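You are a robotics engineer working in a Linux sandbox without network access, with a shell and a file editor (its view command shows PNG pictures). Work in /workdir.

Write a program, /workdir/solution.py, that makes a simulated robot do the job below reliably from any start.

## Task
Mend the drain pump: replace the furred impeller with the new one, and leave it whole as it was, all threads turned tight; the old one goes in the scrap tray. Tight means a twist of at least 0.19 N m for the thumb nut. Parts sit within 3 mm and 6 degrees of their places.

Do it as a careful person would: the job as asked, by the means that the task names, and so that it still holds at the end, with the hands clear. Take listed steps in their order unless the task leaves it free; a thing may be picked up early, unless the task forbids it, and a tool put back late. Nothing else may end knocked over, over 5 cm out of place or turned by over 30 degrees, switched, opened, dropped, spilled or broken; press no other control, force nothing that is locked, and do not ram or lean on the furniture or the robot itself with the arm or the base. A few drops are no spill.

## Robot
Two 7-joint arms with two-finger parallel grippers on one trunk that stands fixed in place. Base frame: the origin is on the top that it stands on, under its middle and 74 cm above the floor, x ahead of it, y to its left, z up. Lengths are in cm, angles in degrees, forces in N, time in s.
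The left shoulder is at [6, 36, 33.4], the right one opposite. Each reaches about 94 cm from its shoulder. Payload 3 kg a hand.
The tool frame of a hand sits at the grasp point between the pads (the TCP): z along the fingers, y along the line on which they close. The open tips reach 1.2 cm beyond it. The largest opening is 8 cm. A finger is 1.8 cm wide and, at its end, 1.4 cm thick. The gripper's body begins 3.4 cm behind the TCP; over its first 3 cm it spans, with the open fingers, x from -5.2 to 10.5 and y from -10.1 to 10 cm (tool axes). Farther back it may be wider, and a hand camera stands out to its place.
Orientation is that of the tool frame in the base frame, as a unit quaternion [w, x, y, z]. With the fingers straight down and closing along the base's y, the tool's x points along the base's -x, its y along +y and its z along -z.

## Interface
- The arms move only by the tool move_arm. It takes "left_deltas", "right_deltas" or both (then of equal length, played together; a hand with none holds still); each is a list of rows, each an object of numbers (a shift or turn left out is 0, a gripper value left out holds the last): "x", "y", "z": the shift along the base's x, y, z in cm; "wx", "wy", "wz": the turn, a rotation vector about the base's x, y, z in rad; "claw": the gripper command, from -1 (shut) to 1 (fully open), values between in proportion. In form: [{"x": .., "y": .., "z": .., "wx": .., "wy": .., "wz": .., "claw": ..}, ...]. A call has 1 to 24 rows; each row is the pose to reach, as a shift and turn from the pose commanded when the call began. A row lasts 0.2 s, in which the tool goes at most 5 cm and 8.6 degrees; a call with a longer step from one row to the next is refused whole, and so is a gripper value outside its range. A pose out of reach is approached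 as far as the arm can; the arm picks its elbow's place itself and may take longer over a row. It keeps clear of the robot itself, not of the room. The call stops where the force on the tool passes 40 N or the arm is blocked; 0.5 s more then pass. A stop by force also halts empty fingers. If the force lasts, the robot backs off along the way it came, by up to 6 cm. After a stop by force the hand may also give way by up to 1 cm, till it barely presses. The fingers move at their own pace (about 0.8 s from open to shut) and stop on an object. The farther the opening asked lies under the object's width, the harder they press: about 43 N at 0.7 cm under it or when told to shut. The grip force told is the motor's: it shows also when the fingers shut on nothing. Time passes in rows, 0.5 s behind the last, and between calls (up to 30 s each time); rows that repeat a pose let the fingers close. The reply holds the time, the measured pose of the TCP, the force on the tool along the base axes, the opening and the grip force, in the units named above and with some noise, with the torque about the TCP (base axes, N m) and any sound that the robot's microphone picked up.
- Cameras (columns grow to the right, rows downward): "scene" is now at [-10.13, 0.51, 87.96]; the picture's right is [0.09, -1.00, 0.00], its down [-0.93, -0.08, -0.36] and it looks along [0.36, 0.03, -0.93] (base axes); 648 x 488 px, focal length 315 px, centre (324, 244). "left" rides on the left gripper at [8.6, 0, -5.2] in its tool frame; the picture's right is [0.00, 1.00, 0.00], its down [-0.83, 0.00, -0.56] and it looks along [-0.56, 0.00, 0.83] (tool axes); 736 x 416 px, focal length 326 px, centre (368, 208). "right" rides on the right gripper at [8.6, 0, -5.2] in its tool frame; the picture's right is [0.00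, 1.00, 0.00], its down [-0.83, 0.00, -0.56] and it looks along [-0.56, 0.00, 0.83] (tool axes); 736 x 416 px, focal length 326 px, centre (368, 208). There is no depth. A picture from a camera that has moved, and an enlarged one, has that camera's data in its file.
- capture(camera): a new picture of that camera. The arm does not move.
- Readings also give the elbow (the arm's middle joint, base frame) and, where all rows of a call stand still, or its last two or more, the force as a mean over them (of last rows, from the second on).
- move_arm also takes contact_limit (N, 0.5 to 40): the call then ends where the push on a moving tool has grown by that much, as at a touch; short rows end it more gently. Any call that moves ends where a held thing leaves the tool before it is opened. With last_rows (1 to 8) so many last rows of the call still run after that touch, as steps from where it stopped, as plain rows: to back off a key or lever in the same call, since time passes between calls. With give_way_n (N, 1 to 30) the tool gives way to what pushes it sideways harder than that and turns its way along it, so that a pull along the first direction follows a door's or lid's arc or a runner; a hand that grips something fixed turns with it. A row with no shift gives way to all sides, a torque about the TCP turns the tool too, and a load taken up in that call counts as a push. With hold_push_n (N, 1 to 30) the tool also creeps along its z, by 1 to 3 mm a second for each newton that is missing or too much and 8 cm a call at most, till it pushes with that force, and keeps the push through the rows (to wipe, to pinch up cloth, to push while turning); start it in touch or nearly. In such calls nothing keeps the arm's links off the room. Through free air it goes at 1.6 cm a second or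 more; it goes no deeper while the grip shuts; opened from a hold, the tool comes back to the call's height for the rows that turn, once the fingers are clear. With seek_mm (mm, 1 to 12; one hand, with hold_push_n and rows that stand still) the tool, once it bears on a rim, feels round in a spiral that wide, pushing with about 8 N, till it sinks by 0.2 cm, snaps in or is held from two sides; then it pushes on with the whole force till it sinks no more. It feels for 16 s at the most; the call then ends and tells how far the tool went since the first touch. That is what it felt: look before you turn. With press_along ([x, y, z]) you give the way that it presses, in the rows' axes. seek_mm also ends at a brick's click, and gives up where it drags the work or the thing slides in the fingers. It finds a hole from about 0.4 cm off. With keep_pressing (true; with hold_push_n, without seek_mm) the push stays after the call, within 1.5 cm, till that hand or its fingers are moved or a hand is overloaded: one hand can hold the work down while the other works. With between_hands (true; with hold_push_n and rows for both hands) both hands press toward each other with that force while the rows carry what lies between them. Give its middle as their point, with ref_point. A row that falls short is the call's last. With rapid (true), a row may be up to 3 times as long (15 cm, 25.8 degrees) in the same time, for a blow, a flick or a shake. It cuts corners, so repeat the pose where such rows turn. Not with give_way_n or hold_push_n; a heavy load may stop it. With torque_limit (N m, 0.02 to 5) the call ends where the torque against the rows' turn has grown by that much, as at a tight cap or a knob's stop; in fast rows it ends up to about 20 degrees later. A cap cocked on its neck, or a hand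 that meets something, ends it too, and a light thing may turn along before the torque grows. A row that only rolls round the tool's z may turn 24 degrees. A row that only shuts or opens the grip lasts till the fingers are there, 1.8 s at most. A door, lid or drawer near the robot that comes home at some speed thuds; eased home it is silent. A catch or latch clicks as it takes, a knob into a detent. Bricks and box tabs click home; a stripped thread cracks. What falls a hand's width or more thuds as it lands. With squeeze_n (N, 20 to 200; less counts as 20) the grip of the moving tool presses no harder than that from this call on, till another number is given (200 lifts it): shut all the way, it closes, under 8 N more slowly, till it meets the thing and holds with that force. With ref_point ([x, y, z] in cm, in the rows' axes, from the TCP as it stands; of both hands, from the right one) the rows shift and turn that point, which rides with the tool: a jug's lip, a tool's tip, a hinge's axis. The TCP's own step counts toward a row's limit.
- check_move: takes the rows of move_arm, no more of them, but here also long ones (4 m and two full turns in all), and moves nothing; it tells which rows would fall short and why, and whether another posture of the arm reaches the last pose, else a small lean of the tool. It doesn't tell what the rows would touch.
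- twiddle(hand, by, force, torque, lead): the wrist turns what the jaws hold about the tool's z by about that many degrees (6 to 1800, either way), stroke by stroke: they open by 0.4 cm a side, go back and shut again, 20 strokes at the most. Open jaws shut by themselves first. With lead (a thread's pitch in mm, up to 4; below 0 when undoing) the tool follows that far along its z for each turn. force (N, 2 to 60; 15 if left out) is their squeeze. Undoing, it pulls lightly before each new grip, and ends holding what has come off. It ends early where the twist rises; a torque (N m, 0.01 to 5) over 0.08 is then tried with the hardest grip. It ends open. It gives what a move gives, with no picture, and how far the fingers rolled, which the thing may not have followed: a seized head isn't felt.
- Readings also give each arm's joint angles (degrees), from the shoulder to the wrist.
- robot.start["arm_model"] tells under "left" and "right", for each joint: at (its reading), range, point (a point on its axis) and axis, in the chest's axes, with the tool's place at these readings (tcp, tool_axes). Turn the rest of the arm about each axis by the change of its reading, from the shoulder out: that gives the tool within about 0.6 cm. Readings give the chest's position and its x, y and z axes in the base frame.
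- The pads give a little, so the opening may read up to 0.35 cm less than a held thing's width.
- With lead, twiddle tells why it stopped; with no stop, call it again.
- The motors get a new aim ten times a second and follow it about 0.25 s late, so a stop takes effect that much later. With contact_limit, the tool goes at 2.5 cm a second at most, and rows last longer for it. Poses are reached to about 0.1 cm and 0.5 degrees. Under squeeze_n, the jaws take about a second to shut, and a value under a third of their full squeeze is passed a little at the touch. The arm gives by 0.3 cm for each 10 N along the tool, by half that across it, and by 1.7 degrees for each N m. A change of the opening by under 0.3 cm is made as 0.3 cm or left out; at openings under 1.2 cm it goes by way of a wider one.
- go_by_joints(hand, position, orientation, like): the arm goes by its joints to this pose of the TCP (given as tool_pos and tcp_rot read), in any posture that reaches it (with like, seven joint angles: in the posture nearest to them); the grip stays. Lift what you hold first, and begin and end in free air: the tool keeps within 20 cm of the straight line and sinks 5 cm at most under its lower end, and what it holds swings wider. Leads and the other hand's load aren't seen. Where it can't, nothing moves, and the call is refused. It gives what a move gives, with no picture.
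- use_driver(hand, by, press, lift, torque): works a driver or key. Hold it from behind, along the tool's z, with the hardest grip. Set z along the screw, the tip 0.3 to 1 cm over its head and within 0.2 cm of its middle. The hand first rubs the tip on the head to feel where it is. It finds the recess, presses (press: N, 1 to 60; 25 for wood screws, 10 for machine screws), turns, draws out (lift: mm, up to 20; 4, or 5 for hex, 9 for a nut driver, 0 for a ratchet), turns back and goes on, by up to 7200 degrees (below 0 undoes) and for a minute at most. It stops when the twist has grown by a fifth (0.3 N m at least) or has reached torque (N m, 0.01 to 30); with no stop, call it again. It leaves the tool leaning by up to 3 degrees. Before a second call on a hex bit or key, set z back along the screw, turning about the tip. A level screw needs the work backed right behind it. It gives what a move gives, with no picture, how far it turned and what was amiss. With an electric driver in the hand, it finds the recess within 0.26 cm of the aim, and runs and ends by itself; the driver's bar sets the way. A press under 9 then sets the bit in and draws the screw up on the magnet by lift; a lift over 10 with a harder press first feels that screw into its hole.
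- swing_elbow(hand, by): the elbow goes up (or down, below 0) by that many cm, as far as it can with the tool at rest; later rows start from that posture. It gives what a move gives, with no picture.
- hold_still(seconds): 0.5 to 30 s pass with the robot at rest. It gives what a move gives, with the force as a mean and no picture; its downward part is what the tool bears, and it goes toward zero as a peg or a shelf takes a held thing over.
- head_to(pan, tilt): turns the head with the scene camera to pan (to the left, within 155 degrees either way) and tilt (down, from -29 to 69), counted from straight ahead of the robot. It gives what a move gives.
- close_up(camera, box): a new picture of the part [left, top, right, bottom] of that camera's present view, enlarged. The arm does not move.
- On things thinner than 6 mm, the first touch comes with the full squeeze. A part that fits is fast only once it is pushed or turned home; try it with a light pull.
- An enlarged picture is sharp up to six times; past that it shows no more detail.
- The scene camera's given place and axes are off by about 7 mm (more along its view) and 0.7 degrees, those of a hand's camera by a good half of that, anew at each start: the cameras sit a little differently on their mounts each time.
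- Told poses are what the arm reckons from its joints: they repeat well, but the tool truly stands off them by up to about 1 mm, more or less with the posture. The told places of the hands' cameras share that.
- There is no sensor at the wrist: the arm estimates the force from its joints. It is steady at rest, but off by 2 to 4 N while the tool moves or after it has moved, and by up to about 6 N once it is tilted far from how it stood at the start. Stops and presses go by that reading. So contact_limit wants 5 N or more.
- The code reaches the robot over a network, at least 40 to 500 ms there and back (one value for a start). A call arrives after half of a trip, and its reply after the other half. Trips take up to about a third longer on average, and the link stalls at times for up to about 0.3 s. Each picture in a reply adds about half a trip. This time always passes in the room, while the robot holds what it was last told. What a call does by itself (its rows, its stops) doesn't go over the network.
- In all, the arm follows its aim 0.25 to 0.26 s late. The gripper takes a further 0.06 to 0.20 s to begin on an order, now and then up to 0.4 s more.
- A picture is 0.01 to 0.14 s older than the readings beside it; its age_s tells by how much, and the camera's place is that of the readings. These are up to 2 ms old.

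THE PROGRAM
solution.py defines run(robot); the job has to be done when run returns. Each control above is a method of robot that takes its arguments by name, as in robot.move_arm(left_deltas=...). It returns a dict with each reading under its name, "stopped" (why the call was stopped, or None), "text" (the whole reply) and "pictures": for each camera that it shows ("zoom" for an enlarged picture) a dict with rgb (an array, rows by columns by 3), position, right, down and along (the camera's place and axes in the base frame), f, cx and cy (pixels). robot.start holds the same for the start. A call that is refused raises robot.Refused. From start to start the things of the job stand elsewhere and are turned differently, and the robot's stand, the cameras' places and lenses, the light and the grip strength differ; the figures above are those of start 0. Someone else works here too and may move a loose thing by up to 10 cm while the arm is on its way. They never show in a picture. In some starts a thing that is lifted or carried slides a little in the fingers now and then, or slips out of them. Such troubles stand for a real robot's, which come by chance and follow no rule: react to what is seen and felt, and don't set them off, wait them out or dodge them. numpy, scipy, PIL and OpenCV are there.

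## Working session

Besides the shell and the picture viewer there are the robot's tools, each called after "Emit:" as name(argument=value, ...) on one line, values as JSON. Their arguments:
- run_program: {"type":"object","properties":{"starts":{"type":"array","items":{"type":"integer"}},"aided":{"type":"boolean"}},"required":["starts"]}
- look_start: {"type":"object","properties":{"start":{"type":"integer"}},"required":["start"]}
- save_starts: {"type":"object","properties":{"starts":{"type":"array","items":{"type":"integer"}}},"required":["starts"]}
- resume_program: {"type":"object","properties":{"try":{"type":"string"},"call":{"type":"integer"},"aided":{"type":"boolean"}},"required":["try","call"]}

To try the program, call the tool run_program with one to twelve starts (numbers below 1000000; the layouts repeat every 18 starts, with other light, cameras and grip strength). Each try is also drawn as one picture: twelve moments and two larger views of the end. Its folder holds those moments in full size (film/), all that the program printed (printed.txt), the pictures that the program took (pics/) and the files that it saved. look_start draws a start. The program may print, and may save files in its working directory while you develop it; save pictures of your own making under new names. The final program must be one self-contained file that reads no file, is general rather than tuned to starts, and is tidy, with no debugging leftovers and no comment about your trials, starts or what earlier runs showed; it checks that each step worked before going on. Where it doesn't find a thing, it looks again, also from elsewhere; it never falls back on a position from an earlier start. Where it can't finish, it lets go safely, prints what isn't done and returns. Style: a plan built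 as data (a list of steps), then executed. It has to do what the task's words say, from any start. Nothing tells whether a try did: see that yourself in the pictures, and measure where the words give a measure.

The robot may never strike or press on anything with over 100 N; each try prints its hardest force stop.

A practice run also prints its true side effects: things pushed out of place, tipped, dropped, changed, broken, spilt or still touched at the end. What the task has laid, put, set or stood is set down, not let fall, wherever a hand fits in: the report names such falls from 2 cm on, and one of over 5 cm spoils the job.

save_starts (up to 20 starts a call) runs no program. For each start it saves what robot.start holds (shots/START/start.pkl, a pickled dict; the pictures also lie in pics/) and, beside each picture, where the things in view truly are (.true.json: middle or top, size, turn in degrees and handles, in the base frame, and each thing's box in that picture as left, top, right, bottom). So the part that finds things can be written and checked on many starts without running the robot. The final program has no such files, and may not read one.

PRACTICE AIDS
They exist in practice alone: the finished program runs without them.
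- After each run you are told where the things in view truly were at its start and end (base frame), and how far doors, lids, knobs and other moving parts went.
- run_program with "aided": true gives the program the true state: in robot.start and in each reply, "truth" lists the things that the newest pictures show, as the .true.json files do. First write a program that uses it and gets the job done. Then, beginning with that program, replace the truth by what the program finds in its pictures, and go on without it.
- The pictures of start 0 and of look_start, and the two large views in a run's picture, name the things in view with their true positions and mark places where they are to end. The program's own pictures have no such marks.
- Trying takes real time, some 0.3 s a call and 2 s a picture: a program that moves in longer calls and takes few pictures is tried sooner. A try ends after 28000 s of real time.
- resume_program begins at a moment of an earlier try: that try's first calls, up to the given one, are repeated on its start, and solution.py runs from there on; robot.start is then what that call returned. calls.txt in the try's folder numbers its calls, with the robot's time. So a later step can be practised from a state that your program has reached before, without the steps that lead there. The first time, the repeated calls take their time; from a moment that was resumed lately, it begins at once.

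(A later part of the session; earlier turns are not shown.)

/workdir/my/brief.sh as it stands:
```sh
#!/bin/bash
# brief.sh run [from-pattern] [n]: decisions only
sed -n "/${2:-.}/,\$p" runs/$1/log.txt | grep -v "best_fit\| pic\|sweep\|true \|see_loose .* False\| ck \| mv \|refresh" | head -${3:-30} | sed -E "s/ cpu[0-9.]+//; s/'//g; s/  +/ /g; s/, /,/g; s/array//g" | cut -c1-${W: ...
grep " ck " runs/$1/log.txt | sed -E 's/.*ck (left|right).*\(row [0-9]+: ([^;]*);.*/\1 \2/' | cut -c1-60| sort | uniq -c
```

```bash
cd /workdir && sed -n 1,300p my/p/f_job.py
```

```text
# ---------------------------------------------------------------- handling the parts

FULL_SQUEEZE, NUT_SQUEEZE = 200, 40
BEARING_TWIST, TIGHT_TWIST, PRESS_HOME, PRESS_FIT = 0.29, 0.24, 30, 1.0
LEAST_STROKE, MOST_TURNING, TRIAL_LIFT = 39, 2 * 360 * THREAD_LENGTH / THREAD_PITCH, 0.33
REGRIPS, SHOVE, OPEN_BENCH = 6, 9, 22


def missing(part, complaint):
    """The trouble of a part that isn't where it was believed to be; it will be searched for."""
    part.lost = True
    return Trouble(f"the {part.name} {complaint}")


def grasp_costs(part):
    """How poor each grasp of the part's present grip is: infinite where the hand would run into the part itself."""
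    grip = part.grip
    tools, cost = part.T @ grip.grasps, np.linspace(0, 12, len(grip.grasps)) + 15 * part.grips.index(grip)
    open_ = np.flatnonzero(np.isfinite(leaning_cost(tools)) & (room_below(tools, grip.opening) > 0))
    for rise, opening in ((0, grip.width + 0.3), (0.6, grip.opening), (1.2, grip.opening), (2, grip.opening), (3, grip.opening)):
        middles, radii = hand_balls(opening)
        open_ = open_[(distance([part.body], apply_all(raised(tools[open_], rise), middles)) - radii).min(1) > -0.05]
    cost[np.setdiff1d(range(len(cost)), open_)] = np.inf
    if not part.level:
        rests = np.array([most_upright(part, grasp) for grasp in grip.grasps[open_]]).reshape(-1, 4, 4)
        cost[open_] += tilt_of(rests) / 2 + 8 * apply_all(rests, part.hull)[..., 2].min(1)
    return cost


class Job(Bench):
    """The steps of the job. Each can be taken up again at whatever point it was broken off."""

    def in_hand(self, part):
        return part.carrier in self.arms

    def check_jaws(self, part):
        if abs(self.worker.width - part.grip.width) > 0.3:
            raise Trouble(f"the jaws don't hold the {part.name}")

    def check_hold(self, view, part):
        """Make sure that the part is still in the hand, and note how it sits there and whether it has slid."""
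        self.check_jaws(part)
        across = unit(np.cross((0, 1, 0), apply(part.offset, part.hull.mean(0)) - CAMERA_MOUNT[:3, 3]))

        def shifted(x):
            return nudge(np.r_[x[0] * across + (0, x[1], 0), x[2:]]) @ part.offset
        term = (view, part.shapes, lambda x: (view.cam, view.tool @ shifted(x)), [])
        x, support = best_fit([term], (0.05, 0.03, 0.2, 0.5, 8), 8, 0.82)
        if support > 0.65 and abs(x[0]) < 0.06 and abs(x[3]) < 1.5:
            part.offset = shifted(x)
            return
        part.askew = True
        term = (view, part.shapes, lambda x: (view.cam, view.tool @ nudge(x) @ part.offset), [])
        x, support = best_fit([term], (0.25, 0.03, 0.7, 0.5, 8, 2), 100, 0.85)
        if support > SEEN:
            part.offset = nudge(x) @ part.offset

    # ---- taking

    def go_over(self, part, goals=None, carrier=None):
        """Bring an open hand over a part, if possible for a grasp that can leave it at one of the goals.
        Gives the grasp, or None."""
        options = []
        for grip in part.grips[:1] if part.carrier is self.pump or goals is not None else part.grips:
            part.grip, grasps = grip, grip.grasps
            own = grasp_costs(part)
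            for arm in self.arms:
                cost = own + 25 * (arm is not self.worker)
                open_ = np.isfinite(cost)
                cost[open_] += self.effort_to_work(arm, part.T @ grasps[open_], part, part.carrier)
                open_ = np.isfinite(cost)
                if goals is not None:
                    there = (goals[:, None] @ grasps[open_]).reshape(-1, 4, 4)
                    cost[open_] += self.effort_to_work(arm, there, part, carrier).reshape(len(goals), -1).min(0)
                if np.isfinite(cost).any():
                    options.append((arm, grip, cost))
        for arm, grip, cost in sorted(options, key=lambda option: option[2].min()):
            part.grip = grip
            self.put_to_work(arm)
            best = self.go_over_easiest(arm, part.T @ grip.grasps, cost, grip.opening)
            if best is not None:
                return grip.grasps[best]
        return None if goals is None else self.go_over(part)

    def shoves(self, arm, part):
        """Pushes with one finger of the open hand that give a part more room: their first and last tool poses, and their costs."""
        hull, lengths = apply(part.T, part.hull), np.arange(1, SHOVE + 1)
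        hands = np.array([T @ pose((0, side * (WIDE / 2 + 0.7), 0)) for side in (-1, 1)
                          for T in from_above(max(0, hull[:, 2].min()) + 1.4, pitches=range(-75, 76, 15))])
        starts, ways, gains = [], [], []
        for way in circle(1, 0, 16):
            moved = hull + (0, 0, 0.65) + lengths[:, None, None] * way
            gaps = distance(self.bodies(part), moved).min(1)
            room = gaps.clip(0, 8) + distance(self.bodies()[:1], moved).min(1).clip(0, 15) + moved[..., 0].min(1).clip(None, OPEN_BENCH)
            side = np.cross(way, (0, 0, 1))
            along, across = ((hull - part.centre) @ axis for axis in (way, side))
            for off in (0, 0.6 * across.min(), 0.6 * across.max()):
                behind = part.centre * (1, 1, 0) + off * side + (along[np.abs(across - off) < 1.8].min() - 1.6) * way
                starts.append(pose(behind) @ hands)
                ways.append(way)
                gains.append(np.where(np.minimum.accumulate(gaps) > 0, room + lengths / 2 - 2 * (off != 0), -np.inf))
        starts, ways, gains = np.vstack(starts), np.repeat(ways, len(hands), axis=0), np.repeat(gains, len(hands), axis=0)

        def pushed(length):
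            ends = starts.copy()
            ends[:, :3, 3] += np.reshape(length, (-1, 1)) * ways
            return ends
        cost, totals = np.where(np.isfinite(gains[:, 2]), leaning_cost(starts), np.inf), np.full(gains.shape, np.inf)
        for rise in (0, HOVER / 2, HOVER):
            cost = self.add_effort(cost, 0.1, arm, raised(starts, rise), WIDE)
        for length in lengths[2::2]:
            cost = self.add_effort(cost, 0.1, arm, pushed(length), WIDE, [part])
            totals[:, length - 1] = cost - 5 * gains[:, length - 1]
        return starts, pushed(lengths[totals.argmin(1)]), totals.min(1)

    def shove(self, part):
        """Push a part that no hand can close on, and find it again."""
        for arm in sorted(self.arms, key=lambda arm: arm is not self.worker):
            starts, ends, cost = self.shoves(arm, part)
            if np.isfinite(cost).any():
                self.put_to_work(arm)
                best = self.go_over_easiest(arm, starts, cost, WIDE)
                if best is not None:
                    arm.refused.append(starts[best])
                    if not arm.come_down(starts[best]):
                        arm.feel_to(ends[best], limit=10)
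                    arm.feel_to(starts[best], raised(starts[best], HOVER), limit=15)
                    part.lost = True
                    self.search(part)
                    return
        raise missing(part, "is out of the hands' reach")

    def hover_over(self, part, goals, carrier):
        """Bring an open hand over the part where it truly is; gives the grasp."""
        for _ in range(6):
            grasp, arm = self.go_over(part, goals if part.level else None, carrier), self.worker
            if part.carrier is self.pump:
                if grasp is None:
                    raise Trouble(f"no hand can get at the {part.name}")
                if not self.see_on_pump(arm.look(), part):
                    raise missing(part, "isn't seen on the pump")
            elif grasp is None:
                self.shove(part)
            elif not self.see_loose(arm.look(), part):
                self.search(part)
            if grasp is not None and is_near(raised(part.T @ grasp, HOVER), arm.aim, 0.7, 6):
                return grasp
        raise missing(part, "isn't where it was seen")

    def seize(self, part, goals=None, carrier=None):
        grasp, arm = self.hover_over(part, goals, carrier), self.worker
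        if arm.come_down(part.T @ grasp):
            if not is_near(arm.T, part.T @ grasp, 0.3, 3):
                arm.refused.append(part.T @ grasp)
                raise missing(part, "has something in the fingers' way")
            arm.move([raised(arm.T, 0.15)])
        view = arm.look()
        if view.shows(apply(part.T, part.hull), self.bodies(part)).mean() > 0.4:
            T, support = self.fit_part(view, part, part.T)
            if support < SEEN or not is_near(T, part.T, 0.25, 6):
                arm.refused += [] if part.carrier is self.pump else [part.T @ grasp]
                raise missing(part, "isn't between the fingers")
            part.stand(T, part.carrier)
        arm.jaws(SHUT, squeeze_n=FULL_SQUEEZE)
        self.check_jaws(part)

    def lift(self, part):
        """Lift the part that the jaws have closed on, which has centred it between them."""
        arm = self.worker
        held, clear = inverse(arm.aim) @ part.T, raised(arm.aim, HOVER)
        held[1, 3] = 0
        if arm.feel_to(raised(arm.aim, 2.5), limit=part.pull):
            raise missing(part, "doesn't come free")
        part.carrier, part.offset, part.askew = arm, held, not part.level or part.grip is not part.grips[0]
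        arm.move(stretch(arm.aim, clear, 1.5))
        self.check_jaws(part)

    def pick_up(self, part, goals=None, carrier=None):
        if not self.in_hand(part):
            self.seize(part, goals, carrier)
            self.lift(part)

    # ---- leaving

    def bring_over(self, part, places, carrier, extra=0.0):
        """Hold the part over the easiest of these poses on a carrier (None: the bench), having looked at both.
        Gives the tool pose at which it would be there, or None if this hold can't take it to any."""
        arm, extra = self.worker, extra + np.zeros(len(places))

        def tools():
            return (carrier.T if carrier else np.eye(4)) @ places @ inverse(part.offset)

        for _ in range(6):
            if part.askew and carrier is self.pump:
                return None
            cost, open_ = extra.copy(), np.isfinite(extra)
            cost[open_] += self.effort_to_work(arm, tools()[open_], part, carrier)
            best = self.go_over_easiest(arm, tools(), cost)
            if best is None:
                return None
            view = arm.look()
            self.check_hold(view, part)
            if carrier is self.pump:
                self.refresh_pump(view)
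                ready = not part.askew
            elif carrier is self.tray:
                ready = self.see_loose(view, self.tray)
                if not ready:
                    self.search(self.tray)
            else:
                ready = self.bareness([view], places[[best], :3, 3] * (1, 1, 0), part.radius + 1)[0] >= 0
                if not ready:
                    extra[apart(places, places[best])[0] < 2 * part.radius + 1] = np.inf
            if ready and is_near(raised(tools()[best], HOVER), arm.aim, 1.0 if carrier else 2.5, 6):
                return tools()[best]
        raise Trouble(f"the {part.name} can't be brought over its place")

    def lower(self, part, tool, carrier, early=0.0):
        """Lower the held part till it touches, which should be with the tool at this pose or so much higher."""
        arm = self.worker
        arm.come_down(tool, min(1.0 if part.askew else 0.45, room_below(tool, part.grip.opening)) - early, limit=6)
        self.check_jaws(part)
        if arm.T[2, 3] - tool[2, 3] > early + (0.25 if carrier is self.pump else 1.5):
            part.askew = True
            raise Trouble(f"the {part.name} catches on the way down")

    def let_go(self, part, T, carrier):
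        """Open the jaws, draw back, and see how the part has come to rest; on the pump, that has to be on its seat."""
        arm = self.worker
        part.stand(T, carrier)
        arm.jaws(part.grip.opening)
        back = arm.aim @ pose((0, 0, 0 if part.level else -3))
        arm.move(stretch(arm.aim, back, 1.5) + stretch(back, raised(back, HOVER), 1.5))
        if carrier is self.pump:
            if not (self.see_on_pump(arm.look(), part) and is_near(part.seats, part.offset, 0.22, 4).any()):
                raise missing(part, "doesn't sit in its place")
        elif part.askew or not self.see_loose(arm.look(), part, reach=2):
            part.lost = True
            self.search(part)

    def put(self, part, tool, carrier):
        self.lower(part, tool, carrier)
        self.let_go(part, tool @ part.offset, carrier)

    def set_aside(self, part, goals=None, carrier=None):
        """Leave the held part on the bench near the pump, where a hand that can take it on to the goals reaches it."""
        spots, room = self.free_spots(part)
        cost = np.where(room < 3, np.inf, apart(spots, self.pump.T)[0] / 4 + (6 - room).clip(0))
        cost += 0.7 * (OPEN_BENCH - distance(self.bodies()[:1], spots[..., :3, 3])).clip(0)
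        rest = most_upright(part, inverse(part.offset))
        if tilt_of(rest) > 0:
            cost += 3 * (12 - room).clip(0)
        elif goals is not None:
            grasps = part.grips[0].grasps
            onward = {arm: self.effort_to_work(arm, (goals[:, None] @ grasps).reshape(-1, 4, 4), part, carrier) for arm in self.arms}
            arm = min(onward, key=lambda arm: onward[arm].min() + 10 * (arm is not self.worker))
            again = spots.reshape(-1, 4, 4) @ grasps[onward[arm].argmin() % len(grasps)]
            cost += self.effort_to_work(arm, again, part, None).reshape(cost.shape).min(1, keepdims=True).clip(0, 200)
        tool = self.bring_over(part, spots.reshape(-1, 4, 4) @ rest, None, cost.ravel())
        if tool is None:
            raise Trouble(f"there is no room to put the {part.name} down")
        self.put(part, tool, None)

    def carry(self, part, places, carrier):
        """Bring the part over one of these poses on a carrier, changing the hold on the bench if need be."""
        for _ in range(REGRIPS):
            self.pick_up(part, carrier.T @ places, carrier)
            tool = self.bring_over(part, places, carrier)
            if tool is not None:
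                return tool
            self.set_aside(part, carrier.T @ places, carrier)
        raise Trouble(f"no hold takes the {part.name} to the {carrier.name}")

    # ---- turning nuts

    def stroke_ends(self, nut):
        """The free swing, shortened to what the robot can follow from the tool's present yaw."""
        arm, ends = self.worker, []
        for end in self.free_swing(arm, nut):
            poses = rolling(arm.aim, end - arm.yaw, step=13)
            reached = self.first_barred(arm, poses)
            ends.append(end if reached == len(poses) else arm.yaw + (end - arm.yaw) * max(0, reached - 1) / len(poses))
        if ends[1] - ends[0] < LEAST_STROKE:
            arm.refused.append(arm.aim)
            raise Trouble(f"the hand has no room to turn the {nut.name}")
        return ends

    def turn_nut(self, nut, to_yaw, **options):
        """One stroke, with the hand following the thread. Gives True where a limit among the options ended it."""
        arm, from_yaw, out = self.worker, self.worker.yaw, nut.thread_left

        def out_at(yaw):
            return np.clip(out + THREAD_PITCH * (yaw - from_yaw) / 360, 0, THREAD_LENGTH)
        stopped = arm.move(rolling(arm.aim, to_yaw - from_yaw, out_at(to_yaw) - out), **options)
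        nut.offset = raised(nut.seats[0], out_at(arm.yaw))
        return stopped

    def regrip(self, nut, at_yaw):
        arm = self.worker
        arm.jaws(nut.grip.opening)
```

```bash
cd /workdir && sed -n 301,520p my/p/f_job.py; cat my/t_log.py; cat my/make.py
```

```text
        over = raised(nut.tool(arm.yaw), 0.3)
        arm.move([over, *rolling(over, at_yaw - arm.yaw), nut.tool(at_yaw)])
        arm.jaws(SHUT, squeeze_n=NUT_SQUEEZE)
        self.check_jaws(nut)

    def is_threaded(self):
        """Try the nut in the jaws with a light pull; one that is free stays lifted."""
        arm, height = self.worker, self.worker.T[2, 3]
        rest = raised(arm.aim, height - arm.aim[2, 3])
        arm.move([raised(rest, TRIAL_LIFT)] * 2)
        threaded = arm.T[2, 3] - height < 0.4 * TRIAL_LIFT
        if threaded:
            arm.move([rest])
        return threaded

    def holds_twist(self, nut):
        """Turn on in small steps till the twist reads high, and measure it by what goes when the jaws open."""
        arm = self.worker
        for _ in range(LEAST_STROKE // 3):
            arm.move(rolling(arm.aim, -3) * 2)
            if arm.twist > BEARING_TWIST:
                break
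        twist = arm.twist
        arm.move([arm.aim] * 3, nut.grip.opening)
        return twist - arm.twist > TIGHT_TWIST

    def screw_off(self, nut):
        """Turn the nut in the jaws up its stud till it is free."""
        low, high = self.stroke_ends(nut)
        for _ in range(math.ceil(MOST_TURNING / (high - low))):
            self.turn_nut(nut, high)
            if nut.thread_left > THREAD_LENGTH - THREAD_PITCH and not self.is_threaded():
                return
            self.regrip(nut, low)
        raise Trouble(f"the {nut.name} doesn't come off")

    def catch_thread(self, nut, low, high):
        """Turn the nut on the stud's tip under a light push till it holds."""
        arm = self.worker
        for _ in range(1 + math.ceil(720 / (high - low))):
            arm.move([raised(arm.aim, -0.12)], squeeze_n=NUT_SQUEEZE)
            arm.move(rolling(arm.aim, low - arm.yaw), torque_limit=BEARING_TWIST)
            if self.is_threaded():
                return
            arm.feel_to(raised(arm.aim, -TRIAL_LIFT), step=0.05)
            self.regrip(nut, high)
        raise missing(nut, "doesn't catch its thread")

    def screw_down(self, nut):
        """Turn the nut in the jaws down its stud till it is tight."""
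        arm, (low, high) = self.worker, self.stroke_ends(nut)
        self.catch_thread(nut, low, high)
        for _ in range(6 + math.ceil(MOST_TURNING / (high - low))):
            if arm.yaw - low < LEAST_STROKE:
                self.regrip(nut, high)
            from_yaw = arm.yaw
            bears = self.turn_nut(nut, low, torque_limit=BEARING_TWIST)
            if nut.thread_left < 0.01 or bears and (nut.thread_left < 0.12 or from_yaw - arm.yaw < 30):
                self.regrip(nut, max(arm.yaw, low + LEAST_STROKE))
                if self.holds_twist(nut):
                    return
                self.regrip(nut, high)
        raise Trouble(f"the {nut.name} doesn't come tight")

    # ---- the steps

    def get_ready(self):
        if not self.carried_by(self.pump):
            self.survey()
        tools = self.pump.T @ np.array([pose((0, 0, NUT_SEAT), pointing_down(yaw)) for yaw in range(0, 360, 15)])
        self.put_to_work(min(self.arms, key=lambda arm: self.effort(arm, tools, 4, [self.pump]).clip(0, 30).mean()))

    def take_off(self, part):
        """Take a part off the pump and leave it standing on the bench."""
        for _ in range(REGRIPS):
            self.pick_up(part)
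            self.set_aside(part)
            if part.level:
                return
        raise Trouble(f"the {part.name} doesn't stay standing")

    def unscrew(self, nut):
        if nut.carrier is self.pump:
            self.seize(nut)
            self.screw_off(nut)
            self.lift(nut)
        self.take_off(nut)

    def look_at(self, thing):
        self.search(thing)

    def scrap(self, part):
        if part.carrier is self.tray and self.go_over(part) is None:
            return
        places = itertools.product((-2.4, 0, 2.4), (-0.9, 0, 0.9), [TRAY_FLOOR], range(0, 360, 30))
        self.put(part, self.carry(part, np.array([upright(*place) for place in places]), self.tray), self.tray)
        if part.carrier is not self.tray:
            raise Trouble(f"the {part.name} isn't in the tray")

    def press_on(self, part):
        tool = self.carry(part, part.seats, self.pump)
        arm, goal = self.worker, tool @ part.offset
        self.lower(part, tool, self.pump, early=PRESS_FIT)
        arm.press(PRESS_HOME)
        self.let_go(part, raised(goal, max(0, arm.T[2, 3] - tool[2, 3])), self.pump)

    def seat(self, part):
        self.put(part, self.carry(part, part.seats, self.pump), self.pump)

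    def screw_on(self, nut):
        if nut.carrier is self.pump:
            self.seize(nut)
        else:
            self.lower(nut, self.carry(nut, nut.seats, self.pump), self.pump, early=THREAD_LENGTH)
            nut.carrier, nut.offset = self.pump, raised(nut.seats[0], THREAD_LENGTH)
        self.screw_down(nut)
        self.let_go(nut, self.pump.T @ nut.seats[0], self.pump)

    def stand_clear(self):
        self.park(self.worker)

    # ---- when something goes wrong

    def recover(self):
        """Note a part that has left the hand, let go of what isn't being carried, and rise clear."""
        arm = self.worker
        if arm is None:
            return
        for part in self.carried_by(arm):
            if arm.width < part.grip.width - 0.3:
                part.stand(upright(*part.T[:2, 3]))
                part.lost = True
        if not self.carried_by(arm):
            arm.jaws(np.clip(arm.width + 0.6, 3, WIDE))
        arm.feel_to(raised(arm.aim, np.clip(20 - arm.aim[2, 3], 0.5, HOVER)), limit=15)

    def give_up(self):
        """Put down what the hand holds, if need be right where it is, and move away."""
        arm = self.worker
        if arm is None:
            return
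        with contextlib.suppress(Trouble):
            for part in self.carried_by(arm):
                self.set_aside(part)
        with contextlib.suppress(Trouble):
            for part in self.carried_by(arm):
                arm.feel_to(raised(arm.aim, -part.T[2, 3]), step=0.2)
                self.let_go(part, part.T, None)
        with contextlib.suppress(Trouble):
            self.stand_clear()


# ---------------------------------------------------------------- the plan

PLAN = [
    (Job.get_ready,),
    (Job.unscrew, "left nut"),
    (Job.unscrew, "right nut"),
    (Job.take_off, "clamp plate"),
    (Job.take_off, "pump housing"),
    (Job.look_at, "scrap tray"),
    (Job.scrap, "furred impeller"),
    (Job.look_at, "new impeller"),
    (Job.press_on, "new impeller"),
    (Job.seat, "pump housing"),
    (Job.seat, "clamp plate"),
    (Job.screw_on, "left nut"),
    (Job.screw_on, "right nut"),
    (Job.stand_clear,),
]
ATTEMPTS = 7


def title(step):
    return " ".join([step[0].__name__.replace("_", " "), *step[1:]])


def attempt(job, step):
    """Do one step, taking it up again after trouble; gives whether it is done."""
    action, things = step[0], [job.things[name] for name in step[1:]]
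    for arm in job.arms:
        arm.refused.clear()
    for _ in range(ATTEMPTS):
        try:
            for thing in things:
                if thing.lost:
                    job.search(thing)
            action(job, *things)
            return True
        except Trouble as trouble:
            print(f"{title(step)}: {trouble}")
            with contextlib.suppress(Trouble):
                job.recover()
    return False


def run(robot):
    job = Job(robot)
    for done, step in enumerate(PLAN):
        if not attempt(job, step):
            job.give_up()
            print("Not done:", ", ".join(map(title, PLAN[done:])))
            return
    print("The pump is mended.")
# ---- development hooks
import time as _time, pickle as _pickle
_LOG=open('log.txt','w'); _N=[0,0.0]; _JOB=[]
def _log(*a): print(f'[{_N[0]} {_N[1]:.0f}s]',*a,file=_LOG,flush=True)
def _p(T): return 'None' if T is None else f'({T[0,3]:.2f} {T[1,3]:.2f} {T[2,3]:.2f} y{yaw_of(T):.1f} l{float(tilt_of(T)):.1f})'
class _Robot:
    def __init__(s,r): s._r=r; s.start=r.start; s.Refused=r.Refused
    def __getattr__(s,n):
        f=getattr(s._r,n)
        def g(**k):
            o=f(**k); _N[0]+=1; _N[1]=o.get('time',_N[1])
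            if n=='move_arm':
                h='left' if 'left_deltas' in k else 'right'; rows=k[h+'_deltas']; opt={a:b for a,b in k.items() if 'deltas' not in a}
                extra=[l for l in o['text'].split('\n') if not l.startswith(('left_','right_','time','chest','head','stop','right joints','left joints'))]
                _log('  mv',h[0],len(rows),opt or '',o[h+'_tool_pos'],'F',o.get(h+'_mean force',o[h+'_contact_force']),'Tz',o[h+'_ft_torque'][2],'w',o[h+'_width'],'g',o[h+'_gripper_force'],'j',[round(o[h+'_joint angles'][i]) for i in (0,1,2,6)],'e',round(o[h+'_elbow'][2]),(o['stopped'] or '')[11:110],extra or '')
            elif n=='check_move' and 'short' in o['text']: _log('  ck',o['text'][:200].replace('\n',' '))
            elif n=='capture':
                _log('  pic')
                if 'truth' in o and _JOB and _JOB[0].worker:
                    t=o['truth']; t=t['things'] if isinstance(t,dict) else t; a=_JOB[0].worker
                    for x in t:
                        if 'centre' in x: _TRUE[x['name']+(str(sum(y['name']==x['name'] for y in t[:[id(z) for z in t].index(id(x))])))]=x
                        if 'centre' in x and x['name'][:4] in ('thum','clam','pump','new ','furr') and (np.linalg.norm(x['centre']-a.T[:3,3]-a.T[:3,2]*4)<4.5 or x['tilt']>3) and 'box' not in x['name']: _log('     true',x['name'],x['centre'],'in tool',apply(inverse(a.T),x['centre']).round(2),x['yaw'],x['tilt'])
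            return o
        return g
def _wrap(owner,name,show):
    f=getattr(owner,name) if not isinstance(owner,dict) else owner[name]
    def g(*a,**k):
        t=_time.process_time(); r=f(*a,**k); _log(name,show(r,*a),f'cpu{_time.process_time()-t:.1f}'); return r
    g.__name__=name
    if isinstance(owner,dict): owner[name]=g
    else: setattr(owner,name,g)
_wrap(globals(),'sweep',lambda r,t,*a:f'{t.name} {_p(r[0])} {r[1]:.2f}')
_wrap(globals(),'best_fit',lambda r,*a:f'{np.round(r[0],2).tolist()} {r[1]:.2f}')
for _n in ('see_on_pump','see_loose'): _wrap(Bench,_n,lambda r,s,v,t,*a:f'{t.name} {r} {_p(t.T)}')
_wrap(Bench,'refresh_pump',lambda r,s,*a:_p(s.pump.T))
_wrap(Bench,'calibrate',lambda r,s,a:f'{a.side} {_p(s.pump.T)} {a.fix[:3,3].round(3)} {Rotation.from_matrix(a.fix[:3,:3]).as_rotvec(degrees=True).round(3)}')
_wrap(Job,'check_hold',lambda r,s,v,p:f'{p.name} askew={p.askew} {_p(p.offset)}')
_wrap(Job,'go_over',lambda r,s,p,*a:f'{p.name} {r is not None and (s.worker.side,p.grips.index(p.grip),np.round(s.worker.angles(p.T@r)),round(float(tilt_of(most_upright(p,r)))))}')
_wrap(Job,'stroke_ends',lambda r,*a:np.round(r))
_look0=Arm.look
def _look(s):
    v=_look0(s)
    if _JOB: _pickle.dump(dict(tool=s.T,fix=s.fix,width=s.width,things={n:(t.T,getattr(t.carrier,'name',getattr(t.carrier,'side',None))) for n,t in _JOB[0].things.items() if t.offset is not None}),open(f'st{_N[0]:03d}.pkl','wb'))
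    return v
Arm.look=_look
_init0=Job.__init__
def _init(s,r): _init0(s,r); _JOB.append(s)
Job.__init__=_init
_rec0=Job.recover
def _rec(s):
    import sys; _log('!!!! TROUBLE',sys.exc_info()[1]); _rec0(s)
Job.recover=_rec
def _step(f):
    def g(job,*a): _log('====',f.__name__,*[t.name for t in a]); return f(job,*a)
    g.__name__=f.__name__; return g
PLAN[:]=[(_step(f),*n) for f,*n in PLAN]
_run0=run
def run(robot): _run0(_Robot(robot))
_TRUE={}
def _truth_of(name):
    k={'left nut':'thum','right nut':'thum','clamp plate':'clam','pump housing':'pump h','furred impeller':'furr','new impeller':'new '}.get(name,'zzz')
    return [(x['centre'],x['yaw'],x['tilt']) for n,x in _TRUE.items() if n.startswith(k)]
_wrap(Bench,'see_fallen',lambda r,s,v,t,T,reach,d:f'{t.name} reach{reach} {r[0]:.2f} {_p(r[1])} TRUE {_truth_of(t.name)}')
_wrap(Bench,'note_lie',lambda r,s,t,T:f'{t.name} {_p(t.T)} on {getattr(t.carrier,"name",None)}')
_shove0=Job.shove
def _shove(s,p): _log('SHOVE',p.name,_p(p.T)); _shove0(s,p)
Job.shove=_shove
_wrap(Job,'bring_over',lambda r,s,p,pl,c,*a:f'{p.name} {getattr(c,"name",None)} {None if r is None else (_p(r@p.offset),np.round(s.worker.angles(r)))}')
"""make.py [tail files]: joins my/p/*.py into my/sol.py, and with the tails into solution.py"""
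import glob,sys
core=''.join(open(f).read() for f in sorted(glob.glob('/workdir/my/p/*.py')))
open('/workdir/my/sol.py','w').write(core)
open('/workdir/solution.py','w').write(core+''.join('\n'+open(f).read() for f in sys.argv[1:]))
print(core.count('\n'),'lines')
```

```bash
cd /workdir && W=170 my/brief.sh 039_start20 "DROPPED furred" 40 2>&1 | cut -c1-190 | head -50; python3 my/make.py my/t_log.py; python3 -m pyflakes my/sol.py 2>&1 | head
```

```text
[180 451s] DROPPED furred impeller (13.07 -7.02 16.52 y9.7 l54.6)
[180 451s] !!!! TROUBLE practice drop
[192 476s] see_fallen furred impeller reach15 0.95 (14.81 -7.01 2.86 y117.8 l179.2) TRUE [([14.9,-7.1,1.7],28.0,180)]
[202 515s] see_fallen furred impeller reach3 0.85 (14.79 -7.02 2.88 y121.7 l178.8) TRUE [([14.9,-7.1,1.7],28.0,180)]
[202 515s] note_lie furred impeller (14.79 -7.02 2.88 y121.7 l178.8) on scrap tray
[202 515s] ==== scrap furred impeller
[204 524s] go_over furred impeller (left,1,([-163.,-29.,-1.]),95)
[206 529s] go_over furred impeller (left,1,([-163.,-29.,-1.]),95)
[207 529s] see_loose furred impeller True (14.77 -7.07 2.84 y117.8 l179.1)
[213 544s] bring_over furred impeller scrap tray None
[216 553s] check_hold furred impeller askew=True (0.41 -0.00 0.02 y-101.7 l30.9)
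[216 553s] bring_over furred impeller None ((17.14 13.40 1.97 y-103.0 l95.0),([-15.,54.,1.]))
[230 584s] see_fallen furred impeller reach15 0.90 (16.27 13.08 1.98 y93.2 l129.3) TRUE [([15.4,13.3,1.3],-155.0,129)]
[239 617s] see_fallen furred impeller reach3 0.82 (16.27 13.06 1.94 y93.0 l129.5) TRUE [([15.4,13.3,1.3],-155.0,129)]
[239 617s] note_lie furred impeller (16.27 13.06 1.94 y93.0 l129.5) on None
[241 638s] go_over furred impeller (left,1,([-17.,20.,1.]),95)
[242 638s] see_loose furred impeller True (16.29 13.05 1.97 y92.8 l129.4)
[248 653s] bring_over furred impeller scrap tray None
[251 658s] check_hold furred impeller askew=True (-0.17 -0.01 -0.50 y64.1 l29.6)
[251 658s] bring_over furred impeller None ((17.14 13.40 1.92 y91.7 l95.0),([-1.,55.,0.]))
[265 689s] see_fallen furred impeller reach15 0.84 (16.08 13.45 1.95 y175.7 l128.5) TRUE [([15.2,13.4,1.3],-139.0,129)]
[274 723s] see_fallen furred impeller reach3 0.89 (16.09 13.40 1.96 y179.5 l129.4) TRUE [([15.2,13.4,1.3],-139.0,129)]
[274 723s] note_lie furred impeller (16.09 13.40 1.96 y179.5 l129.4) on None
[276 731s] go_over furred impeller (left,1,([ 8.,5.,12.]),75)
[277 731s] see_loose furred impeller True (16.11 13.43 2.01 y178.5 l129.4)
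[284 747s] bring_over furred impeller scrap tray None
[288 754s] check_hold furred impeller askew=True (-0.26 -0.02 0.30 y20.3 l44.7)
[288 754s] bring_over furred impeller None ((17.14 13.40 1.94 y29.9 l75.0),([-15.,60.,0.]))
[303 787s] see_fallen furred impeller reach15 0.77 (10.08 14.04 2.00 y-106.4 l129.2) TRUE [([11.1,14.0,1.3],-134.0,129)]
[313 819s] see_fallen furred impeller reach3 0.88 (10.10 14.02 2.04 y-106.5 l129.6) TRUE [([11.1,14.0,1.3],-134.0,129)]
[313 819s] note_lie furred impeller (10.10 14.02 2.04 y-106.5 l129.6) on None
[315 826s] go_over furred impeller (left,1,([-6.,56.,12.]),45)
[316 826s] see_loose furred impeller True (10.09 14.04 2.04 y-106.8 l129.4)
[322 840s] bring_over furred impeller scrap tray None
[325 849s] check_hold furred impeller askew=True (0.10 0.00 0.78 y-93.6 l104.8)
[325 849s] bring_over furred impeller None ((29.14 -40.60 1.39 y145.5 l45.0),([-135.,-30.,-0.]))
[338 871s] see_fallen furred impeller reach15 0.86 (28.37 -41.37 -0.01 y29.1 l0.0) TRUE [([28.5,-41.4,1.3],179.0,0)]
[348 903s] see_fallen furred impeller reach3 0.91 (28.33 -41.42 -0.03 y29.0 l0.0) TRUE [([28.5,-41.4,1.3],179.0,0)]
[348 903s] note_lie furred impeller (28.33 -41.42 0.00 y29.0 l0.0) on None
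[351 916s] go_over furred impeller (left,0,([-271.,30.,0.]),0)
     54 right joint 1, 2 at its end (1 is at the shoulder)
     42 right the arm would meet the robot's body
1725 lines
python3.13: No module named pyflakes
```

Emit:
run_program(starts=[38,39,40,41,42,43,44,45,46,47,48,50], aided=false)

```text
start 38: the program ran to its end; ended at 798 s after 396 calls; force stops 0; side effects: none; picture: runs/041_start38/film.png
truly, at the start (base frame, cm): new impeller middle [23.9, -19.5, 1.3], turned 52.0 degrees; pump housing middle [37.0, -23.8, 9.9], turned -45.0 degrees; clamp plate middle [38.2, -22.6, 11.6], turned -45.0 degrees; thumb nut middle [34.9, -19.4, 11.8], turned -45.0 degrees; thumb nut middle [41.4, -25.9, 11.8], turned -45.0 degrees; scrap tray top [12.5, -7.4, 0.4], turned -42.0 degrees; drain pump leaflet middle [67.6, -7.8, 13.3], turned -35.0 degrees
truly, at the end (base frame, cm): pump housing middle [37.0, -23.7, 9.9], turned -46.0 degrees; clamp plate middle [38.3, -22.6, 11.6], turned -45.0 degrees; thumb nut middle [34.9, -19.4, 11.8], turned -161.0 degrees; thumb nut middle [41.4, -25.9, 11.8], turned -119.0 degrees; furred impeller middle [14.2, -9.0, 1.7], turned 17.0 degrees; scrap tray top [12.5, -7.4, 0.4], turned -42.0 degrees
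The pump is mended.

start 39: the program ran to its end; ended at 1053 s after 504 calls; force stops 1, the hardest at 40 N; side effects: none; picture: runs/041_start39/film.png
truly, at the start (base frame, cm): new impeller middle [12.0, 16.5, 1.3], turned -49.0 degrees; pump housing middle [24.4, 7.0, 9.9], turned -90.0 degrees; clamp plate middle [26.0, 7.0, 11.6], turned -90.0 degrees; thumb nut middle [26.0, 11.6, 11.8], turned -90.0 degrees; thumb nut middle [26.0, 2.4, 11.8], turned -90.0 degrees; scrap tray top [28.7, 30.9, 0.4], turned 162.0 degrees; drain pump leaflet middle [48.8, 17.2, 13.3], turned -90.0 degrees; scrap tray middle [28.7, 30.9, 1.5], turned 162.0 degrees
truly, at the end (base frame, cm): new impeller middle [26.0, 7.0, 9.0], turned -30.0 degrees; pump housing middle [24.4, 7.0, 9.9], turned -90.0 degrees; clamp plate middle [26.0, 6.9, 11.6], turned -91.0 degrees; thumb nut middle [26.0, 11.6, 11.8], turned -151.0 degrees; thumb nut middle [26.0, 2.4, 11.8], turned -120.0 degrees; furred impeller middle [28.9, 30.9, 1.7], turned -46.0 degrees; scrap tray top [28.7, 30.9, 0.4], turned 162.0 degrees
take off pump housing: the right arm was stopped: stopped in row 3 (right hand): the held thing left the tool; the commanded pose is now the measured one
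seat pump housing: the right arm was stopped: stopped in row 16 (right hand): the force on the tool passed its limit at 40 N (the readings are from after the stop); the commanded pose is now the measured one
The pump is mended.

start 40: the program ran to its end; ended at 974 s after 492 calls; force stops 0; side effects: none; picture: runs/041_start40/film.png
truly, at the start (base frame, cm): new impeller middle [19.5, 17.2, 1.3], turned -96.0 degrees; pump housing middle [29.4, 2.0, 9.9], turned -90.0 degrees; clamp plate middle [31.0, 2.0, 11.6], turned -90.0 degrees; thumb nut middle [31.0, 6.6, 11.8], turned -90.0 degrees; thumb nut middle [31.0, -2.6, 11.8], turned -90.0 degrees; scrap tray top [43.7, 22.5, 0.4], turned -6.0 degrees; drain pump leaflet middle [54.7, -8.5, 13.3], turned -73.0 degrees; scrap tray middle [43.7, 22.5, 1.5], turned -6.0 degrees
truly, at the end (base frame, cm): new impeller middle [31.0, 2.0, 9.0], turned -90.0 degrees; pump housing middle [29.3, 2.0, 9.9], turned -91.0 degrees; clamp plate middle [31.0, 1.9, 11.6], turned 89.0 degrees; thumb nut middle [31.0, 6.6, 11.8], turned -151.0 degrees; thumb nut middle [31.0, -2.6, 11.8], turned -175.0 degrees; scrap tray top [43.7, 22.5, 0.4], turned -6.0 degrees
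The pump is mended.

start 41: the program ran to its end; ended at 236 s after 165 calls; force stops 0; side effects: none; picture: runs/041_start41/film.png
truly, at the start (base frame, cm): new impeller middle [4.7, -9.8, 1.3], turned -49.0 degrees; pump housing middle [11.6, -1.7, 9.9], turned -135.0 degrees; clamp plate middle [12.7, -2.8, 11.6], turned -135.0 degrees; thumb nut middle [16.0, 0.4, 11.8], turned -135.0 degrees; thumb nut middle [9.5, -6.1, 11.8], turned -135.0 degrees; scrap tray top [31.9, 11.3, 0.4], turned 77.0 degrees; drain pump leaflet middle [39.5, -18.1, 13.3], turned -150.0 degrees
truly, at the end (base frame, cm): new impeller middle [4.7, -9.8, 1.3], turned -49.0 degrees; pump housing middle [11.6, -1.7, 9.9], turned -135.0 degrees; clamp plate middle [12.7, -2.8, 11.6], turned -134.0 degrees; thumb nut middle [33.8, -2.8, 0.7], turned -150.0 degrees; thumb nut middle [9.5, -6.1, 11.8], turned -135.0 degrees; scrap tray top [31.9, 11.3, 0.4], turned 77.0 degrees; drain pump leaflet middle [39.5, -18.1, 13.3], turned -150.0 degrees
unscrew right nut: no hand can get at the right nut
unscrew right nut: no hand can get at the right nut
unscrew right nut: no hand can get at the right nut
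unscrew right nut: no hand can get at the right nut
unscrew right nut: no hand can get at the right nut
unscrew right nut: no hand can get at the right nut
unscrew right nut: no hand can get at the right nut
Not done: unscrew right nut, take off clamp plate, take off pump housing, look at scrap tray, scrap furred impeller, look at new impeller, press on new impeller, seat pump housing, seat clamp plate, screw on left nut, screw on right nut, stand clear

start 42: the program ran to its end; ended at 1029 s after 571 calls; force stops 0; side effects: none; picture: runs/041_start42/film.png
truly, at the start (base frame, cm): pump housing middle [19.4, -3.0, 9.9], turned -90.0 degrees; clamp plate middle [21.0, -3.0, 11.6], turned -90.0 degrees; thumb nut middle [21.0, 1.6, 11.8], turned -90.0 degrees; thumb nut middle [21.0, -7.6, 11.8], turned -90.0 degrees; scrap tray top [34.7, 18.6, 0.4], turned 46.0 degrees; drain pump leaflet middle [51.2, -16.0, 13.3], turned -79.0 degrees; scrap tray middle [34.7, 18.6, 1.5], turned 46.0 degrees
truly, at the end (base frame, cm): pump housing middle [19.4, -2.9, 9.9], turned -91.0 degrees; clamp plate middle [21.1, -3.1, 11.6], turned -90.0 degrees; thumb nut middle [21.0, 1.6, 11.8], turned -174.0 degrees; thumb nut middle [21.0, -7.6, 11.8], turned -168.0 degrees
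seat pump housing: the left arm was stopped: stopped in row 5 (left hand): the held thing left the tool; the commanded pose is now the measured one
The pump is mended.

start 43: the program ran to its end; ended at 947 s after 438 calls; force stops 0; side effects: none; picture: runs/041_start43/film.png
truly, at the start (base frame, cm): new impeller middle [34.5, 4.3, 1.3], turned -129.0 degrees; pump housing middle [29.4, 17.0, 9.9], turned -90.0 degrees; clamp plate middle [31.0, 17.0, 11.6], turned -90.0 degrees; thumb nut middle [31.0, 21.6, 11.8], turned -90.0 degrees; thumb nut middle [31.0, 12.4, 11.8], turned -90.0 degrees; scrap tray top [26.6, 34.2, 0.4], turned -91.0 degrees; drain pump leaflet middle [50.0, 10.1, 13.3], turned -95.0 degrees; scrap tray middle [26.6, 34.2, 1.5], turned -91.0 degrees; pump spares box middle [64.0, -33.0, 6.0], turned -99.0 degrees
truly, at the end (base frame, cm): new impeller middle [31.0, 17.0, 9.0], turned -150.0 degrees; pump housing middle [29.4, 17.0, 9.9], turned -90.0 degrees; clamp plate middle [30.9, 16.9, 11.6], turned -91.0 degrees; thumb nut middle [31.0, 21.6, 11.8], turned -117.0 degrees; thumb nut middle [31.0, 12.4, 11.8], turned 152.0 degrees; furred impeller middle [28.0, 34.0, 1.7], turned -30.0 degrees; scrap tray top [26.6, 34.2, 0.4], turned -91.0 degrees
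seat pump housing: the right arm was stopped: stopped in row 7 (right hand): the held thing left the tool; the commanded pose is now the measured one
The pump is mended.

start 44: the program ran to its end; ended at 1001 s after 471 calls; force stops 0; side effects: none; picture: runs/041_start44/film.png
truly, at the start (base frame, cm): pump housing middle [29.4, 7.0, 9.9], turned -90.0 degrees; clamp plate middle [31.0, 7.0, 11.6], turned -90.0 degrees; thumb nut middle [31.0, 11.6, 11.8], turned -90.0 degrees; thumb nut middle [31.0, 2.4, 11.8], turned -90.0 degrees; scrap tray top [49.6, 35.2, 0.4], turned -122.0 degrees; drain pump leaflet middle [54.0, -2.1, 13.3], turned -88.0 degrees; scrap tray middle [49.6, 35.2, 1.5], turned -122.0 degrees
truly, at the end (base frame, cm): new impeller middle [31.0, 7.0, 9.0], turned -30.0 degrees; clamp plate middle [31.0, 6.9, 11.6], turned -89.0 degrees; thumb nut middle [31.0, 2.4, 11.8], turned 94.0 degrees; furred impeller middle [49.5, 35.4, 1.7], turned -151.0 degrees; scrap tray top [49.6, 35.2, 0.4], turned -122.0 degrees
The pump is mended.

start 45: the program ran to its end; ended at 802 s after 416 calls; force stops 0; side effects: none; picture: runs/041_start45/film.png
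truly, at the start (base frame, cm): new impeller middle [35.3, 18.1, 1.3], turned -10.0 degrees; pump housing middle [29.4, 7.0, 9.9], turned -90.0 degrees; clamp plate middle [31.0, 7.0, 11.6], turned -90.0 degrees; thumb nut middle [31.0, 11.6, 11.8], turned -90.0 degrees; thumb nut middle [31.0, 2.4, 11.8], turned -90.0 degrees; scrap tray top [17.2, 13.9, 0.4], turned 113.0 degrees; drain pump leaflet middle [56.9, 19.4, 13.3], turned -78.0 degrees
truly, at the end (base frame, cm): new impeller middle [31.0, 7.0, 9.0], turned -150.0 degrees; pump housing middle [29.4, 7.0, 9.9], turned -90.0 degrees; clamp plate middle [31.0, 6.9, 11.6], turned -90.0 degrees; thumb nut middle [31.0, 11.6, 11.8], turned -147.0 degrees; thumb nut middle [31.0, 2.4, 11.8], turned 89.0 degrees; furred impeller middle [17.8, 13.3, 1.7], turned -69.0 degrees; scrap tray top [17.2, 13.9, 0.4], turned 113.0 degrees
The pump is mended.

start 46: the program ran to its end; ended at 1157 s after 604 calls; force stops 0; side effects: none; picture: runs/041_start46/film.png
truly, at the start (base frame, cm): new impeller middle [34.4, -5.1, 1.3], turned 150.0 degrees; pump housing middle [29.4, 7.0, 9.9], turned -90.0 degrees; clamp plate middle [31.0, 7.0, 11.6], turned -90.0 degrees; thumb nut middle [31.0, 11.6, 11.8], turned -90.0 degrees; thumb nut middle [31.0, 2.4, 11.8], turned -90.0 degrees; scrap tray top [14.8, 16.1, 0.4], turned 18.0 degrees; drain pump leaflet middle [57.5, 9.4, 13.3], turned -106.0 degrees; pump spares box middle [64.0, -43.0, 6.0], turned -99.0 degrees
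truly, at the end (base frame, cm): new impeller middle [31.0, 7.0, 9.0], turned 90.0 degrees; pump housing middle [29.4, 7.0, 9.9], turned -90.0 degrees; clamp plate middle [31.0, 6.9, 11.6], turned 91.0 degrees; thumb nut middle [31.0, 11.6, 11.8], turned -62.0 degrees; thumb nut middle [31.0, 2.4, 11.8], turned -160.0 degrees; furred impeller middle [15.1, 14.7, 1.7], turned -72.0 degrees; scrap tray top [14.8, 16.1, 0.4], turned 18.0 degrees
unscrew left nut: the right arm was stopped: stopped in row 5 (right hand): the held thing left the tool; the commanded pose is now the measured one
unscrew right nut: the right arm was stopped: stopped in row 5 (right hand): the held thing left the tool; the commanded pose is now the measured one
seat clamp plate: the clamp plate isn't between the fingers
screw on left nut: the right arm was stopped: stopped in row 1 (right hand): the held thing left the tool; the commanded pose is now the measured one
The pump is mended.

start 47: the program ran to its end; ended at 1123 s after 547 calls; force stops 0; side effects: none; picture: runs/041_start47/film.png
truly, at the start (base frame, cm): new impeller middle [22.9, 22.8, 1.3], turned -39.0 degrees; pump housing middle [29.4, 7.0, 9.9], turned -90.0 degrees; clamp plate middle [31.0, 7.0, 11.6], turned -90.0 degrees; thumb nut middle [31.0, 11.6, 11.8], turned -90.0 degrees; thumb nut middle [31.0, 2.4, 11.8], turned -90.0 degrees; scrap tray top [42.6, 19.6, 0.4], turned 45.0 degrees; drain pump leaflet middle [66.2, 12.4, 13.3], turned -92.0 degrees; scrap tray middle [42.6, 19.6, 1.5], turned 45.0 degrees
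truly, at the end (base frame, cm): new impeller middle [31.1, 7.0, 9.0], turned -89.0 degrees; pump housing middle [29.4, 7.0, 9.9], turned -89.0 degrees; clamp plate middle [30.9, 6.9, 11.6], turned -90.0 degrees; thumb nut middle [31.0, 11.6, 11.8], turned -148.0 degrees; thumb nut middle [31.0, 2.4, 11.8], turned -169.0 degrees; furred impeller middle [43.0, 19.2, 1.7], turned -74.0 degrees; scrap tray top [42.6, 19.6, 0.4], turned 45.0 degrees
seat pump housing: the right arm was stopped: stopped in row 5 (right hand): the held thing left the tool; the commanded pose is now the measured one
seat pump housing: the pump housing catches on the way down
The pump is mended.

start 48: the program ran to its end; ended at 997 s after 478 calls; force stops 0; side effects: none; picture: runs/041_start48/film.png
truly, at the start (base frame, cm): new impeller middle [34.0, 4.4, 1.3], turned -56.0 degrees; pump housing middle [24.4, 2.0, 9.9], turned -90.0 degrees; clamp plate middle [26.0, 2.0, 11.6], turned -90.0 degrees; thumb nut middle [26.0, 6.6, 11.8], turned -90.0 degrees; thumb nut middle [26.0, -2.6, 11.8], turned -90.0 degrees; furred impeller middle [26.0, 2.0, 9.0], turned -90.0 degrees; scrap tray top [18.8, 16.7, 0.4], turned -120.0 degrees; drain pump leaflet middle [55.3, 8.4, 13.3], turned -87.0 degrees; pump spares box middle [59.0, -48.0, 6.0], turned -99.0 degrees; scrap tray middle [18.8, 16.7, 1.5], turned -120.0 degrees
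truly, at the end (base frame, cm): new impeller middle [26.0, 2.0, 9.0], turned -89.0 degrees; pump housing middle [24.4, 2.0, 9.9], turned -90.0 degrees; clamp plate middle [25.9, 1.9, 11.6], turned -90.0 degrees; thumb nut middle [26.0, 6.6, 11.8], turned -3.0 degrees; thumb nut middle [26.0, -2.6, 11.8], turned -167.0 degrees; furred impeller middle [19.9, 15.9, 1.7], turned -30.0 degrees; scrap tray top [18.8, 16.7, 0.4], turned -120.0 degrees
press on new impeller: the right arm was stopped: stopped in row 13 (right hand): the held thing left the tool; the commanded pose is now the measured one
The pump is mended.

start 50: the program ran to its end; ended at 959 s after 466 calls; force stops 0; side effects: none; picture: runs/041_start50/film.png
truly, at the start (base frame, cm): pump housing middle [29.4, 7.0, 9.9], turned -90.0 degrees; clamp plate middle [31.0, 7.0, 11.6], turned -90.0 degrees; thumb nut middle [31.0, 11.6, 11.8], turned -90.0 degrees; thumb nut middle [31.0, 2.4, 11.8], turned -90.0 degrees; scrap tray top [25.8, 40.2, 0.4], turned -99.0 degrees; drain pump leaflet middle [61.7, 13.6, 13.3], turned -81.0 degrees; scrap tray middle [25.8, 40.2, 1.5], turned -99.0 degrees
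truly, at the end (base frame, cm): new impeller middle [31.0, 7.0, 9.0], turned 30.0 degrees; pump housing middle [29.4, 7.0, 9.9], turned -90.0 degrees; clamp plate middle [31.0, 6.9, 11.6], turned -90.0 degrees; thumb nut middle [31.0, 11.6, 11.8], turned -147.0 degrees; thumb nut middle [31.0, 2.4, 11.8], turned -125.0 degrees; furred impeller middle [26.4, 37.2, 1.7], turned -40.0 degrees; scrap tray top [25.8, 40.2, 0.4], turned -99.0 degrees
The pump is mended.
```

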